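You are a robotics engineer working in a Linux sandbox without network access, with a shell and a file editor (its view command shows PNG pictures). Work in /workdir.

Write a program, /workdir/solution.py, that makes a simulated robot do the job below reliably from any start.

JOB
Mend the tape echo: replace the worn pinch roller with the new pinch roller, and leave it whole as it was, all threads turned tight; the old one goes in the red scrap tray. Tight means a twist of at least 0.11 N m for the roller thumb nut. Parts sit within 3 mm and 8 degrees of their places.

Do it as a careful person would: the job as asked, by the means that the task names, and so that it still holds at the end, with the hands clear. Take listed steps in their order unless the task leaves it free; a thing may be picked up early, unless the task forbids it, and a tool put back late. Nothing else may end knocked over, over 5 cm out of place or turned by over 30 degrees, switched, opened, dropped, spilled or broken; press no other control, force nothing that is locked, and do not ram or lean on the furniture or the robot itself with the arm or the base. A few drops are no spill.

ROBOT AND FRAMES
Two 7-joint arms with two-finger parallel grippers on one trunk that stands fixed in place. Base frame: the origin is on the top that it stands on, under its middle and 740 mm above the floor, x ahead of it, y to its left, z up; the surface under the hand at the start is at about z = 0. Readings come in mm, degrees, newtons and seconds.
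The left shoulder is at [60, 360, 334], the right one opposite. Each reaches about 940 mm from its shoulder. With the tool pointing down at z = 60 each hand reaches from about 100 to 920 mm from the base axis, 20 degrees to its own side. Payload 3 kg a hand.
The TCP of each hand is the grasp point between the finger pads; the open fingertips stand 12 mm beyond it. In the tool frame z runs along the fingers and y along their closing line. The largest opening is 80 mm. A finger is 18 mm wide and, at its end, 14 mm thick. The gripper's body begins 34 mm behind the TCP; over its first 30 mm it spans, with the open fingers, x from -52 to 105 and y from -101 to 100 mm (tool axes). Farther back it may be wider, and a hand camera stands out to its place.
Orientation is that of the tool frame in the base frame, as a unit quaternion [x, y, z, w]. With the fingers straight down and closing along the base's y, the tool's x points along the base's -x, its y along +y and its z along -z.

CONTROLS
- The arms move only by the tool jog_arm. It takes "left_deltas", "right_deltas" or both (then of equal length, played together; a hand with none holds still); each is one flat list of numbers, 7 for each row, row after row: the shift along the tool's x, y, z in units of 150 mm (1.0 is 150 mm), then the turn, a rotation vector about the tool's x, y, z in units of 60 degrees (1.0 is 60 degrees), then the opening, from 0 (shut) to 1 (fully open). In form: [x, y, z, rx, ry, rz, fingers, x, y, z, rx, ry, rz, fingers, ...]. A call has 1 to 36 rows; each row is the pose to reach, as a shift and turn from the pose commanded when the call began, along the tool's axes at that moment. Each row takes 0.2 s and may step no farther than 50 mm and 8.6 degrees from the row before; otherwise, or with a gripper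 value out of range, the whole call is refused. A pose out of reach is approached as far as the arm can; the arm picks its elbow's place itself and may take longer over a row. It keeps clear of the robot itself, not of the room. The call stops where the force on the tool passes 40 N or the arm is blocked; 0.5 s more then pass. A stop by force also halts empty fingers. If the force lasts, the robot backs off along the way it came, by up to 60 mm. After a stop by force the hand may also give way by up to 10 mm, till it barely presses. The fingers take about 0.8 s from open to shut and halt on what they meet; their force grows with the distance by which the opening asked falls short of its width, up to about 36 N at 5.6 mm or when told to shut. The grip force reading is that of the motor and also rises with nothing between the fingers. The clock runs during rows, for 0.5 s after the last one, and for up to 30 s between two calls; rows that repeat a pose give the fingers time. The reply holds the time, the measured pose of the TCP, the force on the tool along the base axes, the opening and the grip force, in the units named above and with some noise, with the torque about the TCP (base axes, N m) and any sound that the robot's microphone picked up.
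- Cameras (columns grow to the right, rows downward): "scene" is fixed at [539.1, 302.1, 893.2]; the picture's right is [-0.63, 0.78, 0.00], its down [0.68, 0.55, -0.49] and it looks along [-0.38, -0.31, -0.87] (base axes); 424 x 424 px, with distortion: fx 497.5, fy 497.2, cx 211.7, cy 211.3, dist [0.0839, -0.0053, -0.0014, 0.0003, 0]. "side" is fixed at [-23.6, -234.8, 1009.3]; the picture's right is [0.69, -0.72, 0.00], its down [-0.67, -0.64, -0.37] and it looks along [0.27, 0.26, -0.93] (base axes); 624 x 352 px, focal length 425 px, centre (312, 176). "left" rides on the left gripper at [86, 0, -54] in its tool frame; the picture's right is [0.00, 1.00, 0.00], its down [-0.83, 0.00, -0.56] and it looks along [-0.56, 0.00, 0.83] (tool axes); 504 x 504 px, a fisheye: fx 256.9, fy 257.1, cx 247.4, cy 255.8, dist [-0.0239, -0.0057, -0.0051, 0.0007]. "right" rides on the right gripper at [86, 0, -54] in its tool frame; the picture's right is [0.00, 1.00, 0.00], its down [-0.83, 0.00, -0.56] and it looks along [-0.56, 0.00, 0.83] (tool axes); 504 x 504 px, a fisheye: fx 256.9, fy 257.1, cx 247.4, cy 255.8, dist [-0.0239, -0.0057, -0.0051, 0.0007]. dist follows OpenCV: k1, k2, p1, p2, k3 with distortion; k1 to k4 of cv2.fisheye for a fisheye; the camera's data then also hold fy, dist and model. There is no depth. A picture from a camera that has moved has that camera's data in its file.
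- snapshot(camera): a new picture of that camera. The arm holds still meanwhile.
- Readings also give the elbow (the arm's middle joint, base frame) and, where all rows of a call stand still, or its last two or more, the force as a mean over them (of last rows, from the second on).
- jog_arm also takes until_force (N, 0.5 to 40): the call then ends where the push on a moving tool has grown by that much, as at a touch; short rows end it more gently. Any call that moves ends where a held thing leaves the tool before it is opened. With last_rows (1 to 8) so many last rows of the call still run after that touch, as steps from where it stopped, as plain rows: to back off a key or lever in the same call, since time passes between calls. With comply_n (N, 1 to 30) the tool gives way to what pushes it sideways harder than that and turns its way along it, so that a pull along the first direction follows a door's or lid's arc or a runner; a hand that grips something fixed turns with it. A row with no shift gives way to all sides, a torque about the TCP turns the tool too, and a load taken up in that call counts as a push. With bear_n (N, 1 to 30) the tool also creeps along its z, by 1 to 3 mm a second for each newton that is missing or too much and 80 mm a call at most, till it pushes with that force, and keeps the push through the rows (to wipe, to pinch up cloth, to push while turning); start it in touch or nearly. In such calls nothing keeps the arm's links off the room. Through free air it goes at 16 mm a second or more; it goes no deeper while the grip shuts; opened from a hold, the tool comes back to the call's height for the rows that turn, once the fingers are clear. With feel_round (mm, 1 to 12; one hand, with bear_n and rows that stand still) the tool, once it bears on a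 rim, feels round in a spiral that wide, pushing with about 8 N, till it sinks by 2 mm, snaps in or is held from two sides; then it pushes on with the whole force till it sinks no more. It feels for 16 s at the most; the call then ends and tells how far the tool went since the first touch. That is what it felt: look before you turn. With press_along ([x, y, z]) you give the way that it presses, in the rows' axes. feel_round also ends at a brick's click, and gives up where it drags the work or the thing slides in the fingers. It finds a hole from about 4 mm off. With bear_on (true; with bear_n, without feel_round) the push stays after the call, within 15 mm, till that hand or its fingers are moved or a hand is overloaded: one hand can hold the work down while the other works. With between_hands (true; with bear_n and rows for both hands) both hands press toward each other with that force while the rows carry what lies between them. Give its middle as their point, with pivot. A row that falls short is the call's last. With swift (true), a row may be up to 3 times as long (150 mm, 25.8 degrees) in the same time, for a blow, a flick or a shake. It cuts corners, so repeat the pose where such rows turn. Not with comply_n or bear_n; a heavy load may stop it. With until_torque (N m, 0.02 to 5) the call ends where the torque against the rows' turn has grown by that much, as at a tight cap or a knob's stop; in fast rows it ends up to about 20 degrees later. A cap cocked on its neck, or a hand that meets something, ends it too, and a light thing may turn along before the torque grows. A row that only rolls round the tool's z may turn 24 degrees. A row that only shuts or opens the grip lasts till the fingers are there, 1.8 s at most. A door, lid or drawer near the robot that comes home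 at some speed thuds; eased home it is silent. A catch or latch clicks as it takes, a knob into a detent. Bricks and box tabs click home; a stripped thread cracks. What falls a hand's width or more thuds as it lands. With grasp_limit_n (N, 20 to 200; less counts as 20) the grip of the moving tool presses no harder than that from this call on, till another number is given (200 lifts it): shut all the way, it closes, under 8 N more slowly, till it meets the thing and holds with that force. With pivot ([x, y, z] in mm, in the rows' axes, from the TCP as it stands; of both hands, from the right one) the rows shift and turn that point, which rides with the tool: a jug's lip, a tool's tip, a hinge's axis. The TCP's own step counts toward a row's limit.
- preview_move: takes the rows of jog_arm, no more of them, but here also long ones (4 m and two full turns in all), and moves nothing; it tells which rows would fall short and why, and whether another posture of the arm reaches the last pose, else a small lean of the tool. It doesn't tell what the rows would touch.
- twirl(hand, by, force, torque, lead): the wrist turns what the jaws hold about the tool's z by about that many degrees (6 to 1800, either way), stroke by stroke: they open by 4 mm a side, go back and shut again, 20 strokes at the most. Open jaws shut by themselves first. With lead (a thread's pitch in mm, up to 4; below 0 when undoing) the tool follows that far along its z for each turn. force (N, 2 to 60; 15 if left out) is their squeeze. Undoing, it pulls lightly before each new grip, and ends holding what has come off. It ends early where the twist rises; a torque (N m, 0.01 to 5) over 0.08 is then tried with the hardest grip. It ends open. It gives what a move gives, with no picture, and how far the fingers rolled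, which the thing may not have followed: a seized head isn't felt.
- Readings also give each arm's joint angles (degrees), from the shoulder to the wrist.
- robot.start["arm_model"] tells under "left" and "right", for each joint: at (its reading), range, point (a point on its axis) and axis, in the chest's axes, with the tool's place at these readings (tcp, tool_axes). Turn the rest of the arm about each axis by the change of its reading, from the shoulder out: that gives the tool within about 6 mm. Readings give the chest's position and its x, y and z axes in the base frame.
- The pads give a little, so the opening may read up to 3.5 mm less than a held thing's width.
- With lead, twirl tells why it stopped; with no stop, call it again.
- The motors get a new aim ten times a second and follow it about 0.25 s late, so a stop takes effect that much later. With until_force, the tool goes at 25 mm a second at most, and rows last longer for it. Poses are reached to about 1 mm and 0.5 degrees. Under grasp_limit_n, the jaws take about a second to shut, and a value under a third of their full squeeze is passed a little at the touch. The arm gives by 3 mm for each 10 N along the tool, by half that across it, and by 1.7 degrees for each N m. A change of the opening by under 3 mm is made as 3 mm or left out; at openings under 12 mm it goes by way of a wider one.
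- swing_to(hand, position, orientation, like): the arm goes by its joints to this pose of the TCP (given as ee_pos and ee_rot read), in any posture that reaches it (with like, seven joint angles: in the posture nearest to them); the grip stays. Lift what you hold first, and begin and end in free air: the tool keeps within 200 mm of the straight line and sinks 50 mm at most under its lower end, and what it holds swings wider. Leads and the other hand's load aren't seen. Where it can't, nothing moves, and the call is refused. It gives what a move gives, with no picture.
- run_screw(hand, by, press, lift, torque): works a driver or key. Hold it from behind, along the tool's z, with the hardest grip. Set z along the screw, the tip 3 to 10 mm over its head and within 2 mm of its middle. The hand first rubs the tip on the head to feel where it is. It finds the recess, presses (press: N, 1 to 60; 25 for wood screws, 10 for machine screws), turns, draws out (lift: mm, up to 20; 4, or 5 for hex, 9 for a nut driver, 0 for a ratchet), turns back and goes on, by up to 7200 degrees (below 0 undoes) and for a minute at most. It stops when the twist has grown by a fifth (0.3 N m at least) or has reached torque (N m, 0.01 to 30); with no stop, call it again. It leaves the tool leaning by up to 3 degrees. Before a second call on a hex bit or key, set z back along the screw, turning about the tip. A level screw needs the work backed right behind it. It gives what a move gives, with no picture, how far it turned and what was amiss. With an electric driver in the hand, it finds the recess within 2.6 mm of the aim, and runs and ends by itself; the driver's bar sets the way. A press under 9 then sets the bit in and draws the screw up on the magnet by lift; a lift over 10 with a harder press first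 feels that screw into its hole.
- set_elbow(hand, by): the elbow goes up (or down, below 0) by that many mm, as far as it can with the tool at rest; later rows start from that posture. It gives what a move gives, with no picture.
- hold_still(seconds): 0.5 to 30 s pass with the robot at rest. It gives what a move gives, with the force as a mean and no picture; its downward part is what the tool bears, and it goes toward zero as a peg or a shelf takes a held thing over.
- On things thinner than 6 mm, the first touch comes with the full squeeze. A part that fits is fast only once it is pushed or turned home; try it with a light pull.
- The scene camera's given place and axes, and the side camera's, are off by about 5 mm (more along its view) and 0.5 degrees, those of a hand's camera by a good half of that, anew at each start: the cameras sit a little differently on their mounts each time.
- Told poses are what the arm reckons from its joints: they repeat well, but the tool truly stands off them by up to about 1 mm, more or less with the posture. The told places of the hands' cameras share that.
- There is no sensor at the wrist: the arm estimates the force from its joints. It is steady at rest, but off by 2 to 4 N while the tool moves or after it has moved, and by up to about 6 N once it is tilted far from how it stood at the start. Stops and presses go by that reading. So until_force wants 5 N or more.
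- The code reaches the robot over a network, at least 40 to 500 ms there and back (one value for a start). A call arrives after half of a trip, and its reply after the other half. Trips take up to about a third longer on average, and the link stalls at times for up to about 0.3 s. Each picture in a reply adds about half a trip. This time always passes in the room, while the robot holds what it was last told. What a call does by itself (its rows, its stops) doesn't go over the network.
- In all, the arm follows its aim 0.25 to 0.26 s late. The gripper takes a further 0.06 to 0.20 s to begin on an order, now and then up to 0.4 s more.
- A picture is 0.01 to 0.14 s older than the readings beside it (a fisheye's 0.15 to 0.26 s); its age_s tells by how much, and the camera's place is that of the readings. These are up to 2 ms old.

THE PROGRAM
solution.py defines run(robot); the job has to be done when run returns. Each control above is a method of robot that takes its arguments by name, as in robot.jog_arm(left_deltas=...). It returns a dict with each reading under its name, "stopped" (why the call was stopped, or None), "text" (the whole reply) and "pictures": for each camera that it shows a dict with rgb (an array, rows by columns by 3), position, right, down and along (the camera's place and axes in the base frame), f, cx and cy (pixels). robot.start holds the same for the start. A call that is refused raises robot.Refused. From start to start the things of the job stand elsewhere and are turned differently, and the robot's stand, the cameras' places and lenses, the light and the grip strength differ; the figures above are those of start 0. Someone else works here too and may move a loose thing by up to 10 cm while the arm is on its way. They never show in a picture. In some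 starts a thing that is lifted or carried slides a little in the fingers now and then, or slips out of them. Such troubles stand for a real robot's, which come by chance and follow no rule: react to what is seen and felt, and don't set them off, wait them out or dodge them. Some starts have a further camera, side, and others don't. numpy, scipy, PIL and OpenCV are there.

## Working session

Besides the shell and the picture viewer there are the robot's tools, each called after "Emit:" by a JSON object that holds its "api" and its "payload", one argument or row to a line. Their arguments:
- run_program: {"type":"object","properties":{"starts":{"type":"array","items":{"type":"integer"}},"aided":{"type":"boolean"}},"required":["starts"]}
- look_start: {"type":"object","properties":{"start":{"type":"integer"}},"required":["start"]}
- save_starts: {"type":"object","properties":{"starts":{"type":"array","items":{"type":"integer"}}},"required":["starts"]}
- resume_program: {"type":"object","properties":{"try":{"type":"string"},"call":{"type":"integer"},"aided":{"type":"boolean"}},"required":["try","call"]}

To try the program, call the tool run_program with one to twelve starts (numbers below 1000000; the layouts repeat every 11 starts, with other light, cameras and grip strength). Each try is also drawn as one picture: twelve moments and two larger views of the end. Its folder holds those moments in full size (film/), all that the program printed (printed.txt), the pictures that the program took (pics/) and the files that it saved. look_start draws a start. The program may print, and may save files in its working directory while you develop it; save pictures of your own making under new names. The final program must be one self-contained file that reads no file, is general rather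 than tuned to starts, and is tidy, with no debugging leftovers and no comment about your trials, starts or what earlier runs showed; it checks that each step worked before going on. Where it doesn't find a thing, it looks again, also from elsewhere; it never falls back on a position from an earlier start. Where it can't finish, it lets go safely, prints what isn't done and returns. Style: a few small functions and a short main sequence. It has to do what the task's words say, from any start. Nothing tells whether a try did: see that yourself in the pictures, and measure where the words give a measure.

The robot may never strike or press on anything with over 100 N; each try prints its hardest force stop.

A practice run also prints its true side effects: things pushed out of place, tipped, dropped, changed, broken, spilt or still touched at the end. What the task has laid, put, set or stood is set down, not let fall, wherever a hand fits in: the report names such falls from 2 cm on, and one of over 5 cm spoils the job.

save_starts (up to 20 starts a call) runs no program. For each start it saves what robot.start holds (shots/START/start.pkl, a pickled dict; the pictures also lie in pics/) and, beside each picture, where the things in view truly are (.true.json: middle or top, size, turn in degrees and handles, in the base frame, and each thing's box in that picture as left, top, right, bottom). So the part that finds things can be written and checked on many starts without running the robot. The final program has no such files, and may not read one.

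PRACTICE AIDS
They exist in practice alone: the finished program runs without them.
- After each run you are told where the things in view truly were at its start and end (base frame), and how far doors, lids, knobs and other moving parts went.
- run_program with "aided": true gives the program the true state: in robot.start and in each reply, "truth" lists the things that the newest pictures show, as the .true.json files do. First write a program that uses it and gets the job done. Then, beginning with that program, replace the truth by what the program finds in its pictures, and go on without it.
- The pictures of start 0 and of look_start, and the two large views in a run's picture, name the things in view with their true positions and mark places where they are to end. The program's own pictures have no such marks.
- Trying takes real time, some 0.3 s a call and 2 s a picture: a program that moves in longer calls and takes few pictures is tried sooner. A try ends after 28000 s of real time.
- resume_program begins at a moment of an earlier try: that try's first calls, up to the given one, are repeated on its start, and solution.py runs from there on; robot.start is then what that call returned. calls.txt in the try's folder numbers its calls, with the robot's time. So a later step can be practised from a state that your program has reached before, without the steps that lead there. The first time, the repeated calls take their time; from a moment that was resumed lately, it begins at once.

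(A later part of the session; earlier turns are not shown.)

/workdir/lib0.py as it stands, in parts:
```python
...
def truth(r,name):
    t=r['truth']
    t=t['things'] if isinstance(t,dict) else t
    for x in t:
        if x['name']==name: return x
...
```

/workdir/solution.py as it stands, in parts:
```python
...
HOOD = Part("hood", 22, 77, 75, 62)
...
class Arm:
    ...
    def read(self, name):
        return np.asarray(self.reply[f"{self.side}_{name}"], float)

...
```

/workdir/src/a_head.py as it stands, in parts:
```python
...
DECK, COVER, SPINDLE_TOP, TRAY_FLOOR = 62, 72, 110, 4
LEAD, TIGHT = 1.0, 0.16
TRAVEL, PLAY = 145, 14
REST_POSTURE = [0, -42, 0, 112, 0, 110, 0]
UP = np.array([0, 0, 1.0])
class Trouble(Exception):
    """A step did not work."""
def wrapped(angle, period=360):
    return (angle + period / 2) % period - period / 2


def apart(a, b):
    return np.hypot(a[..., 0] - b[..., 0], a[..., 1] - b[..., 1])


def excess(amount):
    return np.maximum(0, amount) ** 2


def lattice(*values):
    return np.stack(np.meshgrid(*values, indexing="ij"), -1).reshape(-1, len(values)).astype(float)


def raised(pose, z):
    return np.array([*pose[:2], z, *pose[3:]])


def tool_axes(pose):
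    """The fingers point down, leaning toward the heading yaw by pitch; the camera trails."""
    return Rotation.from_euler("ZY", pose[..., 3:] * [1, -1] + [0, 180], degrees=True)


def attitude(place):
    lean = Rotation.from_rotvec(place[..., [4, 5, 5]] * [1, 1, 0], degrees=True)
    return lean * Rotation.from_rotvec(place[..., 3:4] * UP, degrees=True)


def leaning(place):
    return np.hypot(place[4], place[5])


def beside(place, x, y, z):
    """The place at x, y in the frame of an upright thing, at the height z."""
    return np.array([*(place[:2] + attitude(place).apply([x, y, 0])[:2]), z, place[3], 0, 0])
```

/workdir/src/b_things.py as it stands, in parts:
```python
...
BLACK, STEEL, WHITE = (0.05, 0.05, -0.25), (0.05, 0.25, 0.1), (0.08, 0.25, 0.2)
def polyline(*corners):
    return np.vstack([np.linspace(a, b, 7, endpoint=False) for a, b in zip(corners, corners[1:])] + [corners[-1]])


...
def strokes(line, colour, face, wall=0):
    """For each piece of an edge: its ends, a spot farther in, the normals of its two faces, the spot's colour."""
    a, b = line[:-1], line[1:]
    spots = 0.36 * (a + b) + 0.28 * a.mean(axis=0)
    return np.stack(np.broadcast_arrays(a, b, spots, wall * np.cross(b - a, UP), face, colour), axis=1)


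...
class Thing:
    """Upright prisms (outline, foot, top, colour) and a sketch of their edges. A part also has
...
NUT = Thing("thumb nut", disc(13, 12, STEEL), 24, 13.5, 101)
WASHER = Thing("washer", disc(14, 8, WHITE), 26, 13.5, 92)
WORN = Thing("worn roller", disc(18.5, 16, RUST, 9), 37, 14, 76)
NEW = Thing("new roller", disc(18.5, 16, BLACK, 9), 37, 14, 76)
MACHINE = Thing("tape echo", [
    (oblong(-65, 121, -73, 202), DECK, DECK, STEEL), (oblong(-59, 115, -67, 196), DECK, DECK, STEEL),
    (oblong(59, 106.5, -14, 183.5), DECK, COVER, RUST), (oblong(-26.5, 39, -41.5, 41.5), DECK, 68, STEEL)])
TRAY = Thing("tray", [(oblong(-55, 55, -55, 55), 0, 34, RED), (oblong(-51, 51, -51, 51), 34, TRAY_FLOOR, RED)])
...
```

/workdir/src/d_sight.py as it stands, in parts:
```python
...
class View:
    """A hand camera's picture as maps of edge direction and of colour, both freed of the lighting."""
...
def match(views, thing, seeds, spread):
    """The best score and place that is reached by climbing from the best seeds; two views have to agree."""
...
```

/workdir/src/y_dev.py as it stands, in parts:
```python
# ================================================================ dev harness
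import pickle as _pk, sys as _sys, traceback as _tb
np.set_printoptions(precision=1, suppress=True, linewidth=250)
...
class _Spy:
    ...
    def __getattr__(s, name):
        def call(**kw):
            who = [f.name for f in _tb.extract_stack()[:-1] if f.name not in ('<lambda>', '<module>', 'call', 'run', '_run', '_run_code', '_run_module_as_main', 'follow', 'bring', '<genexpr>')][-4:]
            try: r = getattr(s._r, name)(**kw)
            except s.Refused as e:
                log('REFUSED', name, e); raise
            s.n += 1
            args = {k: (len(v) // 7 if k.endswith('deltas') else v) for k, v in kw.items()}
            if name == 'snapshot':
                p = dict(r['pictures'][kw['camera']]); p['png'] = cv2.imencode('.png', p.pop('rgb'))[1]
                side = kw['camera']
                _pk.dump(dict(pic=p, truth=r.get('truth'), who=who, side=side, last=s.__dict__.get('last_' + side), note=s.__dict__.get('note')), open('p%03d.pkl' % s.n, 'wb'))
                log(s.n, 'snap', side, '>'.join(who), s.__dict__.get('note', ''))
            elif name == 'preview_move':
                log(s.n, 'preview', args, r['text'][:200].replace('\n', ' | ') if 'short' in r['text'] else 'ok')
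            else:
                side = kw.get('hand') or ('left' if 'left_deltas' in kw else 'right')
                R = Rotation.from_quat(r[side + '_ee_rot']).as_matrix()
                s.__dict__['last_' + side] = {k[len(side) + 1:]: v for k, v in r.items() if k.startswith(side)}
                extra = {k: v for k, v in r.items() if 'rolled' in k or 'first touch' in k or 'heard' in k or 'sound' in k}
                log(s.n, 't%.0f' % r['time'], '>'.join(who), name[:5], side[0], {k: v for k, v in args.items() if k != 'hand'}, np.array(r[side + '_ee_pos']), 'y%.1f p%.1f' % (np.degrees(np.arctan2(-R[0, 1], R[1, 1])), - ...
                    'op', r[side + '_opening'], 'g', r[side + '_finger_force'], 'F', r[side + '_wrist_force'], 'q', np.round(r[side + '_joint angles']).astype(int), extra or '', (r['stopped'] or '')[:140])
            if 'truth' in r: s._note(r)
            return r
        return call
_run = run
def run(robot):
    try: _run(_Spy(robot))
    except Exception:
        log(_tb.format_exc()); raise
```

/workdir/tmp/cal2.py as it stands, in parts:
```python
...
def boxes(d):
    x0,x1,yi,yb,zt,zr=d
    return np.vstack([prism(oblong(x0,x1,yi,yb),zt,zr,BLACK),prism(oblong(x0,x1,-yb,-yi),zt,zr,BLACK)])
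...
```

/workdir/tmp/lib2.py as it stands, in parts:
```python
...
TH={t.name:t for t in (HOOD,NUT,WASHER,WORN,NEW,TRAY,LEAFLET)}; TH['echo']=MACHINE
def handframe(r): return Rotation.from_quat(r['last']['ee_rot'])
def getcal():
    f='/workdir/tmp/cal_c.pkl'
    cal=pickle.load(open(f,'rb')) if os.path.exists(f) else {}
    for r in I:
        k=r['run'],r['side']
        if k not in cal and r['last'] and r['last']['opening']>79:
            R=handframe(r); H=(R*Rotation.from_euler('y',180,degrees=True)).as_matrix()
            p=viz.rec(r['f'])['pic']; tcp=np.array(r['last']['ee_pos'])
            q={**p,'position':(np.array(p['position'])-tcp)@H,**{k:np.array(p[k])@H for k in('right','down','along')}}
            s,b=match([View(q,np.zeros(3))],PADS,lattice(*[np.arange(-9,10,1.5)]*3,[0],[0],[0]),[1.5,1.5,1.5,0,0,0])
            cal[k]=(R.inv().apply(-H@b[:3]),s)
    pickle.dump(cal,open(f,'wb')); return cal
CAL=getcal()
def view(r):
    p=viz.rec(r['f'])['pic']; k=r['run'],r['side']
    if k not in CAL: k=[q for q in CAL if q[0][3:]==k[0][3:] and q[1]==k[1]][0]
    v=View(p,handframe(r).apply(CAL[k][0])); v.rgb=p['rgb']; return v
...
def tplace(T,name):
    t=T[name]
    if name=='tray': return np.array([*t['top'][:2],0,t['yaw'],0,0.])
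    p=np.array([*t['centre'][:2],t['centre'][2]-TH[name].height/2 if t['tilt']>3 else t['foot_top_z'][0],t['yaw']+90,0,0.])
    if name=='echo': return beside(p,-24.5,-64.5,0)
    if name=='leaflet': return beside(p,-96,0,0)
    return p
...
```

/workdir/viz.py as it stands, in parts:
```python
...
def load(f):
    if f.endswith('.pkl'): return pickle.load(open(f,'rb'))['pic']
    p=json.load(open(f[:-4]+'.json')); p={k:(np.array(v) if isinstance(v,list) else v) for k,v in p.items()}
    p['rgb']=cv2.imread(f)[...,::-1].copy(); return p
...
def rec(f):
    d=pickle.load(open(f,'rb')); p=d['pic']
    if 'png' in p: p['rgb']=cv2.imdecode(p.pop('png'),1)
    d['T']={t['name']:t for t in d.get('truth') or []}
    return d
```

```bash
cd /workdir/tmp; cat > e3.py <<'E'
from lib2 import *
old=pickle.load(open('/workdir/tmp/cal_b.pkl','rb'))
rng=np.random.default_rng(0); out=[]
def near(v,th,p):
    turn=th in (HOOD,MACHINE,TRAY)
    p=p+[*rng.uniform(-3,3,2),0,rng.uniform(-2,2)*turn,0,0]
    return match([v],th,p+lattice(range(-12,13,2),range(-12,13,2),[0],range(-6,7,3) if turn else [0],[0],[0]),[1.5,1.5,0,1.5*turn,0,0])
for r in I:
    if not(r['note'] and r['note'][0]=='find' and r['note'][1] in r['T']) or r['run'][:3]!='012': continue
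    name=r['note'][1]; t=r['T'][name]; th=TH[name]
    if t['tilt']>3 or np.linalg.norm(np.array(t['centre'])-r['pos'])>190: continue
    true=tplace(r['T'],name); v=view(r); H=handframe(r)
    s,b=near(v,th,true); o=dict(f=r['f'],run=r['run'],side=r['side'],name=name,z=true[2],s=s,b=b,err=H.inv().apply((b-true)[:3])[:2]*[-1,1],dyaw=(b-true)[3])
    d=CAL[r['run'],r['side']][0]-old[r['run'],r['side']]*[1,-1,1]; o['dcal']=d
    if 'echo' in r['T'] and true[2]>60 and np.linalg.norm(true[:2]-r['note'][3][:2])<12:
        m=tplace(r['T'],'echo')
        if name!='hood': m[:2]=true[:2]
        else: m=beside(true,-6,0,0)
        o['ms'],mb=near(v,MACHINE,m); o['merr']=H.inv().apply((mb-m)[:3])[:2]*[-1,1]; o['myaw']=(mb-m)[3]
    out.append(o)
pickle.dump(out,open('e3.pkl','wb'))
for k in sorted({(o['name'],round(o['z']/4)*4) for o in out}):
    O=[o for o in out if (o['name'],round(o['z']/4)*4)==k]; E=np.array([o['err'] for o in O])
    print(k,len(O),'mean',E.mean(0),'sd',E.std(0),'max',np.abs(E).max(0),'score',np.percentile([o['s'] for o in O],[0,10,50,100]),'yaw',np.percentile([o['dyaw'] for o in O],[0,50,100]) if k[0]=='hood' else '')
    O=[o for o in O if 'ms' in o]
    if O: E=np.array([o['merr'] for o in O]); print('        machine',len(O),E.mean(0),E.std(0),np.abs(E).max(0),np.percentile([o['ms'] for o in O],[0,10,50,100]),np.percentile([o['myaw'] for o in O],[0,50,100]))
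O=[o for o in out if o['name']!='hood']; E=np.array([o['err'] for o in O]); D=np.array([[*o['dcal'],1] for o in O])
c=np.linalg.lstsq(D,E,rcond=None)[0]; print(c.T,E.std(0),(E-D@c).std(0))
E
timeout 570 python e3.py
```

```text
('hood', 0) 43 mean [-1.43  0.07] sd [0.69 0.6 ] max [3.86 1.25] score [0.74 0.8  0.86 1.04] yaw [-0.91 -0.14  1.08]
('hood', 64) 26 mean [-1.32  0.02] sd [0.45 0.54] max [2.15 1.44] score [0.7  0.79 0.91 1.  ] yaw [-0.88  0.01  1.17]
        machine 26 [-4.27 -0.41] [3.47 1.66] [8.35 4.05] [0.32 0.39 0.44 0.5 ] [-2.44 -1.55  2.81]
('new roller', 0) 11 mean [-0.47 -0.05] sd [0.57 0.49] max [1.16 1.28] score [0.78 0.78 0.94 1.04] yaw 
('new roller', 72) 14 mean [-1.26 -0.09] sd [0.84 0.52] max [2.92 1.27] score [0.61 0.61 0.72 0.91] yaw 
('new roller', 76) 11 mean [-1.03  0.14] sd [0.87 0.47] max [2.99 0.85] score [0.55 0.56 0.62 0.85] yaw 
        machine 11 [-1.25  0.43] [1.05 0.82] [3.06 2.  ] [0.59 0.59 0.67 0.71] [-0.62 -0.05  0.76]
('thumb nut', 72) 23 mean [-0.83 -0.04] sd [0.67 0.5 ] max [1.81 1.25] score [0.76 0.85 0.93 1.  ] yaw 
('thumb nut', 100) 22 mean [-1.1  -0.05] sd [0.7  0.48] max [3.   1.04] score [0.71 0.75 0.87 1.11] yaw 
        machine 22 [-1.56 -0.17] [0.65 0.67] [2.54 1.54] [0.5  0.58 0.74 0.91] [-1.27 -0.24  0.44]
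('thumb nut', 108) 23 mean [-1.31 -0.62] sd [0.5  0.33] max [2.66 1.19] score [0.75 0.76 0.85 0.93] yaw 
        machine 4 [-1.78 -0.47] [0.21 0.31] [2.08 0.9 ] [0.77 0.77 0.79 0.84] [-0.81 -0.75 -0.72]
('washer', 72) 27 mean [-0.81  0.03] sd [0.78 0.48] max [2.91 0.85] score [1.01 1.04 1.13 1.2 ] yaw 
('washer', 92) 23 mean [-0.65  0.13] sd [0.69 0.5 ] max [2.77 1.49] score [0.77 0.89 0.93 1.09] yaw 
        machine 23 [-1.59  0.08] [0.74 0.72] [3.62 1.49] [0.52 0.57 0.7  0.81] [-1.19 -0.36  0.55]
('worn roller', 4) 11 mean [-0.79 -0.21] sd [0.42 0.72] max [1.68 1.73] score [0.77 0.77 0.93 1.04] yaw 
('worn roller', 72) 16 mean [-1.18 -0.04] sd [0.52 0.55] max [2.04 1.24] score [0.78 0.81 0.91 1.1 ] yaw 
('worn roller', 76) 14 mean [-1.04  0.38] sd [0.51 0.6 ] max [1.91 1.54] score [0.57 0.66 0.76 0.82] yaw 
        machine 14 [-1.29  0.13] [0.94 0.59] [2.93 1.25] [0.47 0.49 0.6  0.68] [-1.4  -0.32  0.52]
[[-0.98 -0.72 -0.2  -0.67]
 [-0.57  1.27 -0.15 -0.29]] [0.71 0.56] [0.62 0.44]
```

```bash
cd /workdir/tmp; cat > e4.py <<'E'
from lib2 import *
old=pickle.load(open('/workdir/tmp/cal_b.pkl','rb'))
out=[o for o in pickle.load(open('e3.pkl','rb')) if o['name']!='hood']
byf={r['f']:r for r in I}
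# error as a function of the calibration: shift of camera moves the fit along the plane
def errs(cal):
    E=[]
    for o in out:
        r=byf[o['f']]; k=o['run'],o['side']; H=handframe(r); d=H.apply(cal[k]-CAL[k][0])
        top=o['b'][:3]+[0,0,TH[o['name']].height*.8]; ray=top-r['pos']; e=d-ray*d[2]/ray[2]
        E.append(o['err']+H.inv().apply(e)[:2]*[-1,1])
    return np.array(E)
def report(n,cal):
    E=errs(cal); print(n,E.mean(0),E.std(0),np.abs(E-E.mean(0)).max(0),flush=True)
report('new',{k:v[0] for k,v in CAL.items()}); report('old',{k:v*[1,-1,1] for k,v in old.items()})
S={}
for r in I:
    if r['run'][:3]=='012' and r['note'] is None and r['last']['opening']>79:
        R=handframe(r); H=(R*Rotation.from_euler('y',180,degrees=True)).as_matrix()
        p=viz.rec(r['f'])['pic']; tcp=np.array(r['last']['ee_pos'])
        q={**p,'position':(np.array(p['position'])-tcp)@H,**{k:np.array(p[k])@H for k in('right','down','along')}}
        S[r['run'],r['side']]=View(q,np.zeros(3))
def trial(n,lines,col):
    P=Thing('p',[],sketch=[strokes(polyline(*c)*[1,side,1],col,(-1,0,0)) for side in(1,-1) for c in lines]); cal={}; sc=[]
    for k,v in S.items():
        s,b=match([v],P,lattice(*[np.arange(-9,10,1.5)]*3,[0],[0],[0]),[1.5,1.5,1.5,0,0,0]); cal[k]=b[:3]*[1,-1,1]; sc.append(s)
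    report(n+' %.2f %.2f'%(min(sc),np.mean(sc)),cal)
L=[[(-9.4, 41.4, -9.8), (-9.4, 54, -9.8), (-9.4, 54, 3.3)], [(-9.4, 49, -9.8), (-9.4, 49, 4.3), (9.4, 49, 4.3), (9.4, 41.4, 4.3)]]
trial('nocol',L,(5,5,5))
trial('one line',[[(-9.4, 41.4, -9.8), (-9.4, 49, -9.8), (-9.4, 49, 4.3), (9.4, 49, 4.3), (9.4, 41.4, 4.3)]],BLACK)
trial('one line nocol',[[(-9.4, 41.4, -9.8), (-9.4, 49, -9.8), (-9.4, 49, 4.3), (9.4, 49, 4.3), (9.4, 41.4, 4.3)]],(5,5,5))
trial('one line+',[[(-9.4, 41.4, -9.8), (-9.4, 54, -9.8), (-9.4, 54, 3.3),(-9.4, 49, 4.3), (9.4, 49, 4.3), (9.4, 41.4, 4.3)]],BLACK)
E
timeout 570 python e4.py
```

```text
new [-0.96 -0.05] [0.71 0.56] [2.05 1.68]
old [-0.48 -0.3 ] [0.88 0.46] [2.65 1.45]
nocol 0.63 0.71 [-0.83 -0.2 ] [0.7  0.56] [2.17 1.72]
one line 0.89 1.05 [-0.87 -0.19] [0.7  0.54] [2.1  1.66]
one line nocol 0.58 0.69 [-0.87 -0.19] [0.7  0.54] [2.09 1.66]
one line+ 0.64 0.74 [-1.07 -0.  ] [0.83 0.8 ] [2.32 2.6 ]
```

```bash
cd /workdir; python - <<'E'
import re
s=open('src/b_things.py').read()
i=s.index('PADS = ')
s=s[:i]+'''PAD = polyline((-8.5, 41.4, -9.8), (-8.5, 49, -9.8), (-8.5, 49, 4.3), (10.3, 49, 4.3), (10.3, 41.4, 4.3))
PADS = Thing("open finger pads", [], sketch=[strokes(PAD * [1, side, 1], BLACK, (-1, 0, 0)) for side in (1, -1)])
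'''
open('src/b_things.py','w').write(s)
E
cd tmp; rm cal_c.pkl; cat > e5.py <<'E'
from lib2 import *
rng=np.random.default_rng(0); out=[]
def near(v,th,p):
    turn=th in (HOOD,MACHINE,TRAY)
    return match([v],th,p+lattice(range(-12,13,2),range(-12,13,2),[0],range(-6,7,3) if turn else [0],[0],[0]),[1.5,1.5,0,1.5*turn,0,0])
R=[r for r in I if r['note'] and r['note'][0]=='find' and r['run'][:3]=='012' and r['note'][1] in r['T']]
for r in R[::2]:
    v=view(r); here=tplace(r['T'],r['note'][1])
    if np.linalg.norm(here[:3]-r['pos'])>190: continue
    for th in (NUT,WASHER,WORN,NEW,HOOD):
        p=here.copy(); spindle=np.linalg.norm(here[:2]-r['note'][3][:2])<12 and here[2]>60
        if spindle: p[2]=th.seat
        else: p[:2]+=rng.uniform(-25,25,2)
        if th.name in r['T'] and apart(tplace(r['T'],th.name),p)<40: continue
        s,b=near(v,th,p); out.append((th.name,r['note'][1],'spindle' if spindle else 'z%d'%(round(p[2]/10)*10),s,r['f'],b))
pickle.dump(out,open('e5.pkl','wb'))
for k in sorted({o[:3] for o in out}):
    S=[o[3] for o in out if o[:3]==k]; print(k,len(S),np.percentile(S,[50,100]))
E
timeout 570 python e5.py
```

```text
('hood', 'new roller', 'spindle') 1 [0.28 0.28]
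('hood', 'new roller', 'z0') 10 [0.28 0.38]
('hood', 'new roller', 'z70') 7 [0.32 0.36]
('hood', 'thumb nut', 'spindle') 14 [0.26 0.29]
('hood', 'thumb nut', 'z110') 9 [0.34 0.43]
('hood', 'thumb nut', 'z70') 11 [0.33 0.41]
('hood', 'washer', 'spindle') 12 [0.24 0.27]
('hood', 'washer', 'z70') 13 [0.33 0.38]
('hood', 'worn roller', 'spindle') 12 [0.22 0.3 ]
('hood', 'worn roller', 'z0') 1 [0.31 0.31]
('hood', 'worn roller', 'z70') 8 [0.34 0.41]
('new roller', 'hood', 'spindle') 14 [0.07 0.19]
('new roller', 'hood', 'z0') 21 [0.12 0.27]
('new roller', 'thumb nut', 'spindle') 11 [0.38 0.43]
('new roller', 'thumb nut', 'z70') 11 [0.26 0.37]
('new roller', 'washer', 'spindle') 11 [0.31 0.32]
('new roller', 'washer', 'z70') 13 [0.24 0.31]
('new roller', 'worn roller', 'spindle') 12 [0.58 0.63]
('new roller', 'worn roller', 'z0') 1 [0.7 0.7]
('new roller', 'worn roller', 'z70') 8 [0.44 0.84]
('thumb nut', 'hood', 'spindle') 15 [0.37 0.58]
('thumb nut', 'hood', 'z0') 21 [0.17 0.4 ]
('thumb nut', 'new roller', 'spindle') 1 [0.35 0.35]
('thumb nut', 'new roller', 'z0') 10 [0.36 0.47]
('thumb nut', 'new roller', 'z70') 7 [0.34 0.36]
('thumb nut', 'washer', 'spindle') 12 [0.59 0.63]
('thumb nut', 'washer', 'z70') 13 [0.9  0.93]
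('thumb nut', 'worn roller', 'spindle') 12 [0.31 0.54]
('thumb nut', 'worn roller', 'z0') 1 [0.22 0.22]
('thumb nut', 'worn roller', 'z70') 8 [0.29 0.46]
('washer', 'hood', 'spindle') 15 [0.4  0.43]
('washer', 'hood', 'z0') 21 [0.14 0.38]
('washer', 'new roller', 'spindle') 1 [0.33 0.33]
('washer', 'new roller', 'z0') 10 [0.32 0.43]
('washer', 'new roller', 'z70') 6 [0.29 0.37]
('washer', 'thumb nut', 'z70') 11 [0.75 0.93]
('washer', 'worn roller', 'spindle') 12 [0.28 0.51]
('washer', 'worn roller', 'z0') 1 [0.19 0.19]
('washer', 'worn roller', 'z70') 8 [0.26 0.31]
('worn roller', 'hood', 'spindle') 16 [0.07 0.18]
('worn roller', 'hood', 'z0') 21 [0.11 0.22]
('worn roller', 'new roller', 'spindle') 1 [0.57 0.57]
('worn roller', 'new roller', 'z0') 10 [0.7  0.87]
('worn roller', 'new roller', 'z70') 7 [0.62 0.8 ]
('worn roller', 'thumb nut', 'spindle') 3 [0.26 0.33]
('worn roller', 'thumb nut', 'z110') 9 [0.24 0.28]
('worn roller', 'thumb nut', 'z70') 11 [0.26 0.35]
('worn roller', 'washer', 'spindle') 1 [0.25 0.25]
('worn roller', 'washer', 'z70') 13 [0.3  0.35]
```

```bash
cd /workdir; grep -h "twirl" runs/012_start3[4-7]/log.txt | cut -c1-60,95-330 | sed 's/ q \[[^]]*\]//' | head -40; grep -h "snap_on" runs/012_start3[45]/log.txt | sed 's/ q \[[^]]*\]//' | cut -c1-260 | head -30
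```

```text
59 t147 unscrew twirl r {'by': -1800, 'lead': -1.0, 'force':0.6 op 36.4 g 0.1 F [-0.6, 0.5, 0.1] {'fingers rolled': -951.0} 
60 t221 unscrew twirl r {'by': -1800, 'lead': -1.0, 'force':0.6 op 37.6 g 0.0 F [-0.6, 1.5, 1.2] {'fingers rolled': -900.0} 
61 t252 unscrew twirl r {'by': -1800, 'lead': -1.0, 'force':0.4 op 23.6 g 29.4 F [-0.3, 0.6, -0.5] {'fingers rolled': -360.0} it has come off its thread and is still held
204 t525 put>slide_on>screw_tight>tighten twirl r {'by': 180ue': 0.16} [242.6 -44.8 116.6] y-81.1 p-0.2 op 39.2 g 0.1 F [-0.2, 1.3, 0.8] {'fingers rolled': 1000.0} 
205 t588 put>slide_on>screw_tight>tighten twirl r {'by': 180ue': 0.16} [242.5 -44.6 112.9] y-81.7 p-0.7 op 40.4 g 0.1 F [-0.4, 0.1, 1.5] {'fingers rolled': 900.0} 
206 t624 put>slide_on>screw_tight>tighten twirl r {'by': 180ue': 0.16} [242.7 -45.  113.6] y45.8 p0.0 op 39.6 g 0.1 F [-0.9, -0.7, -0.7] {'fingers rolled': 275.0} the twist at the wrist rose to the torque asked for
207 t636 put>slide_on>screw_tight>tighten twirl r {'by': 40,': 0.16} [242.7 -44.9 113.4] y42.8 p-0.0 op 37.6 g 0.1 F [0.3, -0.9, 0.0] {'fingers rolled': 2.0} the twist at the wrist rose to the torque asked for
59 t144 unscrew twirl r {'by': -1800, 'lead': -1.0, 'force':0.6 op 37.6 g 0.0 F [-0.1, -0.6, -0.7] {'fingers rolled': -1010.0} 
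60 t219 unscrew twirl r {'by': -1800, 'lead': -1.0, 'force':0.2 op 37.6 g 0.0 F [-1.9, -1.4, -0.9] {'fingers rolled': -900.0} 
61 t250 unscrew twirl r {'by': -1800, 'lead': -1.0, 'force':0.1 op 23.5 g 28.4 F [-1.3, -0.6, -0.8] {'fingers rolled': -360.0} it has come off its thread and is still held
174 t462 put>slide_on>screw_tight>tighten twirl r {'by': 180ue': 0.16} [256.2  38.2 118.4] y-26.3 p0.3 op 37.7 g 0.1 F [-0.7, -1.4, -0.3] {'fingers rolled': 930.0} 
175 t522 put>slide_on>screw_tight>tighten twirl r {'by': 180ue': 0.16} [256.1  38.4 115.4] y-27.0 p0.4 op 37.7 g 0.1 F [-2.3, -1.2, 0.2] {'fingers rolled': 900.0} 
176 t558 put>slide_on>screw_tight>tighten twirl r {'by': 180ue': 0.16} [256.2  38.1 113.5] y51.6 p-0.7 op 37.7 g 0.1 F [-0.7, -0.7, 0.4] {'fingers rolled': 326.0} the twist at the wrist rose to the torque asked for
177 t570 put>slide_on>screw_tight>tighten twirl r {'by': 40,': 0.16} [256.3  38.1 113.3] y49.4 p-0.7 op 37.6 g 0.0 F [-0.8, -0.8, -0.7] {'fingers rolled': 2.0} the twist at the wrist rose to the torque asked for
59 t156 unscrew twirl l {'by': -1800, 'lead': -1.0, 'force':p0.6 op 36.5 g 0.1 F [0.8, -1.2, -0.3] {'fingers rolled': -771.0} 
60 t230 unscrew twirl l {'by': -1800, 'lead': -1.0, 'force':p-0.4 op 37.4 g 0.1 F [1.2, 0.2, -0.4] {'fingers rolled': -900.0} 
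61 t275 unscrew twirl l {'by': -1800, 'lead': -1.0, 'force':p-0.7 op 23.5 g 28.1 F [1.8, 0.6, -0.5] {'fingers rolled': -550.0} it has come off its thread and is still held
213 t569 put>slide_on>screw_tight>tighten twirl l {'by': 180ue': 0.16} [ 237.3 -143.7  115.4] y58.1 p-0.2 op 37.8 g 0.1 F [1.2, 0.0, -0.7] {'fingers rolled': 1170.0} 
214 t630 put>slide_on>screw_tight>tighten twirl l {'by': 180ue': 0.16} [ 237.2 -143.7  113.3] y58.1 p-0.5 op 37.6 g 0.1 F [0.9, 1.0, -0.7] {'fingers rolled': 900.0} 
215 t654 put>slide_on>screw_tight>tighten twirl l {'by': 180ue': 0.16} [ 237.5 -143.5  113.3] y154.8 p-0.1 op 37.6 g 0.1 F [1.4, 0.4, -0.3] {'fingers rolled': 64.0} the twist at the wrist rose to the torque asked for
216 t666 put>slide_on>screw_tight>tighten twirl l {'by': 40,': 0.16} [ 237.8 -143.6  113.2] y151.6 p-0.3 op 37.6 g 0.0 F [0.4, 0.8, -0.8] {'fingers rolled': 2.0} the twist at the wrist rose to the torque asked for
59 t150 unscrew twirl r {'by': -1800, 'lead': -1.0, 'force':.2 op 36.4 g 0.1 F [0.2, -0.9, -2.0] {'fingers rolled': -1001.0} 
60 t223 unscrew twirl r {'by': -1800, 'lead': -1.0, 'force':0.8 op 37.4 g 0.1 F [0.3, -0.4, -0.1] {'fingers rolled': -890.0} 
61 t255 unscrew twirl r {'by': -1800, 'lead': -1.0, 'force':1.3 op 23.4 g 27.7 F [1.4, 0.7, -1.1] {'fingers rolled': -360.0} it has come off its thread and is still held
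204 t517 put>slide_on>screw_tight>tighten twirl r {'by': 180ue': 0.16} [265.7   0.6 118.3] y-30.9 p-0.3 op 37.8 g 0.2 F [-0.5, -2.6, -2.1] {'fingers rolled': 950.0} 
205 t578 put>slide_on>screw_tight>tighten twirl r {'by': 180ue': 0.16} [265.5   0.2 115.5] y-31.3 p-0.6 op 37.4 g 0.0 F [1.2, -0.6, 0.0] {'fingers rolled': 900.0} 
206 t614 put>slide_on>screw_tight>tighten twirl r {'by': 180ue': 0.16} [265.4   0.4 114.1] y71.4 p-0.2 op 37.8 g 0.0 F [-0.9, -0.9, -0.5] {'fingers rolled': 301.0} the twist at the wrist rose to the torque asked for
207 t627 put>slide_on>screw_tight>tighten twirl r {'by': 40,': 0.16} [265.4   0.4 114. ] y68.1 p-0.1 op 37.8 g 0.0 F [-0.4, -2.0, 0.8] {'fingers rolled': 1.0} the twist at the wrist rose to the torque asked for
221 t651 put>snap_on>travel jog_a r {'right_deltas': 2} [ 405.2 -194.1  103.2] y4.1 p0.2 op 21.2 g 37.7 F [-0.1, 0.7, -0.2]  
222 t655 put>snap_on>travel jog_a r {'right_deltas': 16} [248.7 -43.  202.2] y4.1 p0.0 op 21.2 g 37.8 F [0.7, -0.1, -0.4]  
223 t657 put>snap_on>travel>lower jog_a r {'right_deltas': 10, 'until_force': 12} [248.4 -42.7 156.4] y4.0 p-0.1 op 21.2 g 38.0 F [0.0, 0.1, 0.2]  
224 t658 put>snap_on jog_a r {'right_deltas': 1} [248.  -42.7 150.8] y4.1 p0.0 op 21.2 g 38.1 F [-1.0, -0.4, 0.1]  
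225 t660 put>snap_on>lower jog_a r {'right_deltas': 3, 'until_force': 6} [247.9 -43.2 138.2] y4.0 p0.0 op 21.2 g 38.0 F [-0.9, 0.0, 1.9]  stopped in row 3 (right hand): the force on the tool changed by as much as was asked; the commanded pose now lies on the r
226 t661 put>snap_on>lower jog_a r {'right_deltas': 1, 'until_force': 6} [248.1 -43.  138.1] y4.0 p0.0 op 21.2 g 38.0 F [-1.1, 0.6, 2.9]  stopped in row 1 (right hand): the force on the tool changed by as much as was asked; the commanded pose now lies on the r
227 t663 put>snap_on>press jog_a r {'right_deltas': 8, 'bear_n': 30, 'comply_n': 3} [248.3 -43.1 136.6] y4.1 p0.4 op 21.2 g 38.4 F [-2.8, -1.8, 29.5] {'heard': 'snap'} 
228 t664 put>snap_on>press jog_a r {'right_deltas': 2} [248.2 -43.1 136.6] y4.1 p0.2 op 21.2 g 37.9 F [7.1, 9.8, 0.1]  
191 t584 put>snap_on>travel jog_a r {'right_deltas': 2} [ 330.6 -120.5  102.6] y3.9 p0.1 op 21.2 g 35.9 F [-0.7, -0.5, -2.4]  
192 t587 put>snap_on>travel jog_a r {'right_deltas': 14} [261.7  38.8 201.9] y4.0 p-0.2 op 21.2 g 36.5 F [-1.0, -1.8, -2.5]  
193 t589 put>snap_on>travel>lower jog_a r {'right_deltas': 9, 'until_force': 12} [262.1  38.3 157. ] y3.9 p-0.2 op 21.2 g 35.7 F [-2.0, -1.3, -1.7]  
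194 t590 put>snap_on jog_a r {'right_deltas': 1} [261.9  38.5 151.2] y4.0 p0.2 op 21.2 g 36.3 F [-1.0, -1.6, -1.2]  
195 t592 put>snap_on>lower jog_a r {'right_deltas': 3, 'until_force': 6} [262.4  38.9 138.4] y3.9 p0.2 op 21.2 g 36.2 F [-0.8, -0.7, 0.0]  stopped in row 3 (right hand): the force on the tool changed by as much as was asked; the commanded pose now lies on the 
196 t592 put>snap_on>lower jog_a r {'right_deltas': 1, 'until_force': 6} [262.4  38.4 138.7] y3.9 p0.1 op 21.2 g 36.4 F [0.8, 0.7, 2.4]  
197 t595 put>snap_on>press jog_a r {'right_deltas': 8, 'bear_n': 30, 'comply_n': 3} [262.9  39.  137. ] y3.8 p0.2 op 21.2 g 35.5 F [-2.6, -3.2, 29.9] {'heard': 'snap'} 
198 t596 put>snap_on>press jog_a r {'right_deltas': 2} [262.9  38.9 137. ] y3.8 p0.2 op 21.2 g 36.1 F [3.7, 9.5, 2.3]  
```

```bash
cd /workdir
cat > src/b_things.py <<'E'


# ---------------------------------------------------------------- the things

# red over green, green over blue, and lightness against the surroundings
GREEN, RED, BRASS, RUST = (-0.65, 0.62, 0), (0.95, 0.1, 0), (0.33, 0.88, 0.1), (0.52, 0.76, 0)
BLACK, STEEL, WHITE = (0.05, 0.05, -0.25), (0.05, 0.25, 0.1), (0.08, 0.25, 0.2)


class Thing:
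    """Boxes (x0, x1, y0, y1, top) that it fills, and a sketch of its edges. A part also has a
    width in the fingers, the TCP's height over its foot, and its foot's height on the machine."""

    def __init__(self, name, boxes, sketch=(), width=0, grip=0, seat=0, round=False):
        self.name, self.boxes, self.sketch = name, np.array(boxes), np.array([row for rows in sketch for row in rows])
        self.width, self.grip, self.seat, self.round = width, grip, seat, round
        self.height, self.size = self.boxes[:, 4].max(), 1.5 * np.abs(self.boxes[:, :4]).max()


def polyline(*corners):
    return np.vstack([np.linspace(a, b, 7, endpoint=False) for a, b in zip(corners, corners[1:])] + [corners[-1]])


def oblong(x0, x1, y0, y1):
    return polyline((x0, y0, 0), (x1, y0, 0), (x1, y1, 0), (x0, y1, 0), (x0, y0, 0))


def circle(radius, count=24):
    angles = np.linspace(0, 2 * np.pi, count + 1)
    return radius / np.cos(np.pi / count) * np.c_[np.cos(angles), np.sin(angles), 0 * angles]


def strokes(line, colour, face, wall=0):
    """For each piece of an edge: its ends, a spot farther in, the normals of its two faces, the spot's colour."""
    a, b = line[:-1], line[1:]
    spots = 0.36 * (a + b) + 0.28 * a.mean(axis=0)
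    return np.stack(np.broadcast_arrays(a, b, spots, wall * np.cross(b - a, UP), face, colour), axis=1)


def prism(outline, foot, top, colour):
    return np.vstack([strokes(outline + z * UP, colour, up * UP, top - foot) for z, up in {foot: -1, top: 1}.items()])


def disc(name, radius, height, colour, hubs, **handling):
    sketch = [prism(circle(radius), 0, height, colour), prism(circle(3.3, 8), height, height, BLACK),
              *[prism(circle(hub, 16), height, height, BRASS) for hub in hubs]]
    return Thing(name, [(*0.9 * radius * np.array([-1, 1, -1, 1]), height)], sketch, round=True, **handling)


NUT = disc("thumb nut", 13, 12, STEEL, [], width=24, grip=13.5, seat=101)
WASHER = disc("washer", 14, 8, WHITE, [], width=26, grip=13.5, seat=92)
WORN = disc("worn roller", 18.5, 16, RUST, [9], width=37, grip=14, seat=76)
NEW = disc("new roller", 18.5, 16, BLACK, [9], width=37, grip=14, seat=76)
HOOD = Thing("hood", [(-38, 38, -46, 46, 61), (-10, 10, -10, 10, 76)],
             [prism(oblong(-37, 37, -45, 45), 0, 59, GREEN), prism(circle(10.5, 16), 59, 76, BLACK)],
             width=22, grip=75, seat=DECK)
MACHINE = Thing("tape echo",
                [(-65, 121, -73, 202, DECK), (59, 107, -14, 184, COVER), (-27, 39, -42, 42, 68), (-80, -60, 35, 155, 45),
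                 (0, 17, 66, 180, 80), (33, 39, 57, 63, 80), (33, 39, 183, 189, 80), (22, 28, -3, 3, 95),
                 (-3, 3, -3, 3, SPINDLE_TOP)],
                [prism(oblong(-65, 121, -73, 202), DECK, DECK, STEEL), prism(oblong(-59, 115, -67, 196), DECK, DECK, STEEL),
                 prism(oblong(59, 106.5, -14, 183.5), DECK, COVER, RUST), prism(oblong(-26.5, 39, -41.5, 41.5), DECK, 68, STEEL)])
TRAY = Thing("tray", [(-51, 51, -51, 51, TRAY_FLOOR), (50, 55, -55, 55, 35), (-55, -50, -55, 55, 35),
                      (-55, 55, 50, 55, 35), (-55, 55, -55, -50, 35)],
             [prism(oblong(-55, 55, -55, 55), 0, 34, RED), prism(oblong(-51, 51, -51, 51), 34, TRAY_FLOOR, RED)])
LEAFLET = Thing("leaflet", [(0.73 * (top - 30), 210, -212, 212, top) for top in range(30, 271, 30)],
                [strokes(polyline((193, -210, 265), (0, -210, 0), (0, 0, 0), (0, 210, 0), (193, 210, 265)), WHITE, UP)])
PAD = polyline((-8.5, 41.4, -9.8), (-8.5, 49, -9.8), (-8.5, 49, 4.3), (10.3, 49, 4.3), (10.3, 41.4, 4.3))
PADS = Thing("open finger pads", [(0, 0, 0, 0, 0)], [strokes(PAD * [1, side, 1], BLACK, (-1, 0, 0)) for side in (1, -1)])
TRUNK = Thing("trunk", [(-120, 64, -25, 25, 107), (-45, 45, -45, 45, 50), (-80, 20, -22, 22, 900)])
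ARM_BASE = Thing("arm base", [(-100, 75, -100, 100, 80), (-70, 70, -70, 70, 420)])
CLUTTER = Thing("piece of something else", [(-15, 15, -15, 15, 100)])
ON_COVER = {NUT: 15, WASHER: 75, WORN: 145, NEW: 145}
E
cat > src/c_sight.py <<'E'


# ---------------------------------------------------------------- seeing

def blur(image, sigma):
    return cv2.GaussianBlur(image, (0, 0), sigma)


class View:
    """A hand camera's picture as maps of edge direction and of colour, both freed of the lighting."""

    def __init__(self, picture, shift):
        self.lens, self.eye = picture, picture["position"] + shift
        self.axes = np.array([picture["right"], picture["down"], picture["along"]])
        rgb = blur(picture["rgb"].astype(np.float32), 1)
        dx, dy = cv2.Sobel(rgb, -1, 1, 0), cv2.Sobel(rgb, -1, 0, 1)
        xx, yy, xy = (dx * dx).sum(axis=2), (dy * dy).sum(axis=2), (dx * dy).sum(axis=2)
        usual = cv2.dilate(xx + yy, np.ones((3, 3))) + 3 * np.median((xx + yy)[100:400, 100:400])
        self.edges = np.dstack([(xx - yy) / usual, 2 * xy / usual])
        white_gripper = np.median(rgb[460:490, 200:300], axis=(0, 1))
        levels = np.log(rgb * white_gripper.mean() / white_gripper + 4)
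        tint, light = -np.diff(levels, axis=2), levels.mean(axis=2)
        self.colours = np.dstack([tint / np.sqrt((tint ** 2).sum(axis=2, keepdims=True) + 0.1),
                                  0.3 * np.tanh(2 * (light - blur(light, 20)))])

    def pixels(self, points):
        x, y, z = np.moveaxis(np.float32((points - self.eye) @ self.axes.T), -1, 0)
        lens, r = self.lens, np.hypot(x, y) + 1e-6
        angle = np.arctan2(r, z)
        scale = angle * np.polyval(np.float32([*lens["dist"][::-1], 1]), angle ** 2) / r
        return np.float32(np.stack([lens["f"] * x * scale + lens["cx"], lens["fy"] * y * scale + lens["cy"]], -1))

    def colours_at(self, points):
        return cv2.remap(self.colours, self.pixels(points), None, cv2.INTER_LINEAR, borderValue=(9, 9, 9))

    def likeness(self, thing, places, sigma):
        """For each place, how well the edges and colours of the thing would fit the picture."""
        axes, middles = attitude(places).as_matrix(), middle(thing, places)
        points = thing.sketch[:, :3] - thing.height / 2 * UP
        eyes = np.einsum("ni,nij->nj", self.eye - middles, axes)
        wall, face = (eyes @ thing.sketch[:, k].T > np.sum(points[:, 0] * thing.sketch[:, k], axis=1) for k in (3, 4))
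        a, b, spots = (points[:, k] @ axes.transpose(0, 2, 1) + middles[:, None] for k in range(3))
        a, b = self.pixels(a), self.pixels(b)
        edges = cv2.remap(blur(self.edges, sigma), (a + b) / 2, None, cv2.INTER_LINEAR) * np.hypot(1, sigma / 1.2)
        x, y = np.moveaxis(b - a, -1, 0)
        along = (edges[..., 0] * (y * y - x * x) - edges[..., 1] * 2 * x * y) / (x * x + y * y + 1e-6)
        alike = np.exp(-((self.colours_at(spots) - thing.sketch[:, 5]) ** 2).sum(axis=2) / 0.2)
        return np.average(along, 1, (wall | face) + 1e-9) + 0.5 * np.average(alike, 1, face + 1e-9)


def match(views, thing, seeds, spread, shunned=()):
    """Climb from the best seeds to the score and place that two of the views agree on most."""
    def scores(places, sigma):
        batches = np.array_split(places, len(places) // 3000 + 1)
        each = [np.concatenate([view.likeness(thing, batch, sigma) for batch in batches]) for view in views]
        penalty = sum(cost * (np.linalg.norm(middle(thing, places) - point, axis=1) < 9) for cost, point in shunned)
        return np.sort(each, axis=0)[-2:].mean(axis=0) - penalty

    best, chance = seeds[np.argsort(-scores(seeds, 2))[:16]], np.random.default_rng(0)
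    for sigma, size in zip((2, 2, 1, 1, 1, 0.5, 0.5, 0.5, 0.5, 0.5), 0.73 ** np.arange(10)):
        tries = np.concatenate([[best], best + size * chance.normal(size=(40, *best.shape)) * spread])
        found = scores(tries.reshape(-1, 6), sigma).reshape(len(tries), -1)
        best = tries[found.argmax(axis=0), np.arange(len(best))]
    return found.max(), best[found.max(axis=0).argmax()]
E
rm src/d_sight.py
cat >> src/a_head.py <<'E'


def middle(thing, place):
    return place[..., :3] + thing.height / 2 * UP
E
cat > src/d_arm.py <<'E'


# ---------------------------------------------------------------- the arms

def filled(way, step, turn):
    """The poses after the first, with more between them so that no step is too long."""
    poses = []
    for a, b in zip(way, way[1:]):
        count = max(1, np.linalg.norm((b - a)[:3]) / step, np.linalg.norm((b - a)[3:]) / turn)
        poses += list(np.linspace(a, b, int(np.ceil(count)) + 1)[1:])
    return poses


class Arm:
    def __init__(self, robot, side):
        model = robot.start["arm_model"][side]
        self.robot, self.side, self.reply = robot, side, robot.start
        self.shoulder = np.add(robot.start["chest position"], model["point"][0])
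        self.roll_sign = -np.sign(np.dot(model["axis"][6], model["tool_axes"][2]))
        self.roll_range = model["range"][6]
        self.opening, self.resting, self.heard, self.camera_shift = 80, False, "", np.zeros(3)
        self.take_reading()

    def read(self, name):
        return np.asarray(self.reply[f"{self.side}_{name}"], float)

    def bearing(self, place):
        return np.degrees(np.arctan2(place[1] - self.shoulder[1], place[0] - self.shoulder[0]))

    def take_reading(self):
        """Go on from the measured pose; the wrist joint tells the yaw's whole turns."""
        place, self.axes = self.read("ee_pos"), Rotation.from_quat(self.read("ee_rot"))
        x, y, _ = self.axes.as_matrix().T
        about = self.bearing(place) + self.roll_sign * self.read("joint angles")[6]
        yaw = about + wrapped(np.degrees(np.arctan2(-y[0], y[1])) - about)
        self.pose = np.array([*place, yaw, -np.degrees(np.arcsin(x[2]))])

    def rows(self, poses):
        rows, last = [], np.zeros(3)
        for pose in poses:
            turn = (self.axes.inv() * tool_axes(pose)).as_rotvec(degrees=True)
            if np.linalg.norm(turn - last) > 180:
                turn *= 1 - 360 / np.linalg.norm(turn)
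            shift, last = self.axes.inv().apply(pose[:3] - self.pose[:3]), turn
            rows += [*shift / 150, *turn / 60, self.opening / 80]
        return {f"{self.side}_deltas": [float(v) for v in rows]}

    def call(self, control, **arguments):
        self.reply = getattr(self.robot, control)(**arguments)
        self.resting = False
        self.heard += str(self.reply.get("heard", ""))
        self.take_reading()
        return self.reply["stopped"] or ""

    def follow(self, way, step=25, **options):
        """Move through the poses; False if the hand was stopped or fell short."""
        poses = filled([self.pose, *way], step, 7.5)
        for i in range(0, len(poses), 22):
            batch = poses[i:i + 22]
            stopped = self.call("jog_arm", **self.rows(batch), **options)
            if stopped or np.linalg.norm(self.pose[:3] - batch[-1][:3]) > 5:
                return False
            self.pose = (self.pose + batch[-1]) / 2
            self.axes = Rotation.concatenate([self.axes, tool_axes(batch[-1])]).mean()
        return True

    def lower(self, pose, step=5, force=12):
        """Feel the way to a pose; False if the hand met something. A first stop may be false."""
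        for _ in range(2):
            if self.follow([pose], step, until_force=force):
                return True
            if "changed by" not in (self.reply["stopped"] or ""):
                break
        return False

    def press(self, force, **options):
        """Bear down, then ease off: under load the hand would spring on as it opens."""
        self.call("jog_arm", **self.rows([self.pose] * 8), bear_n=force, **options)
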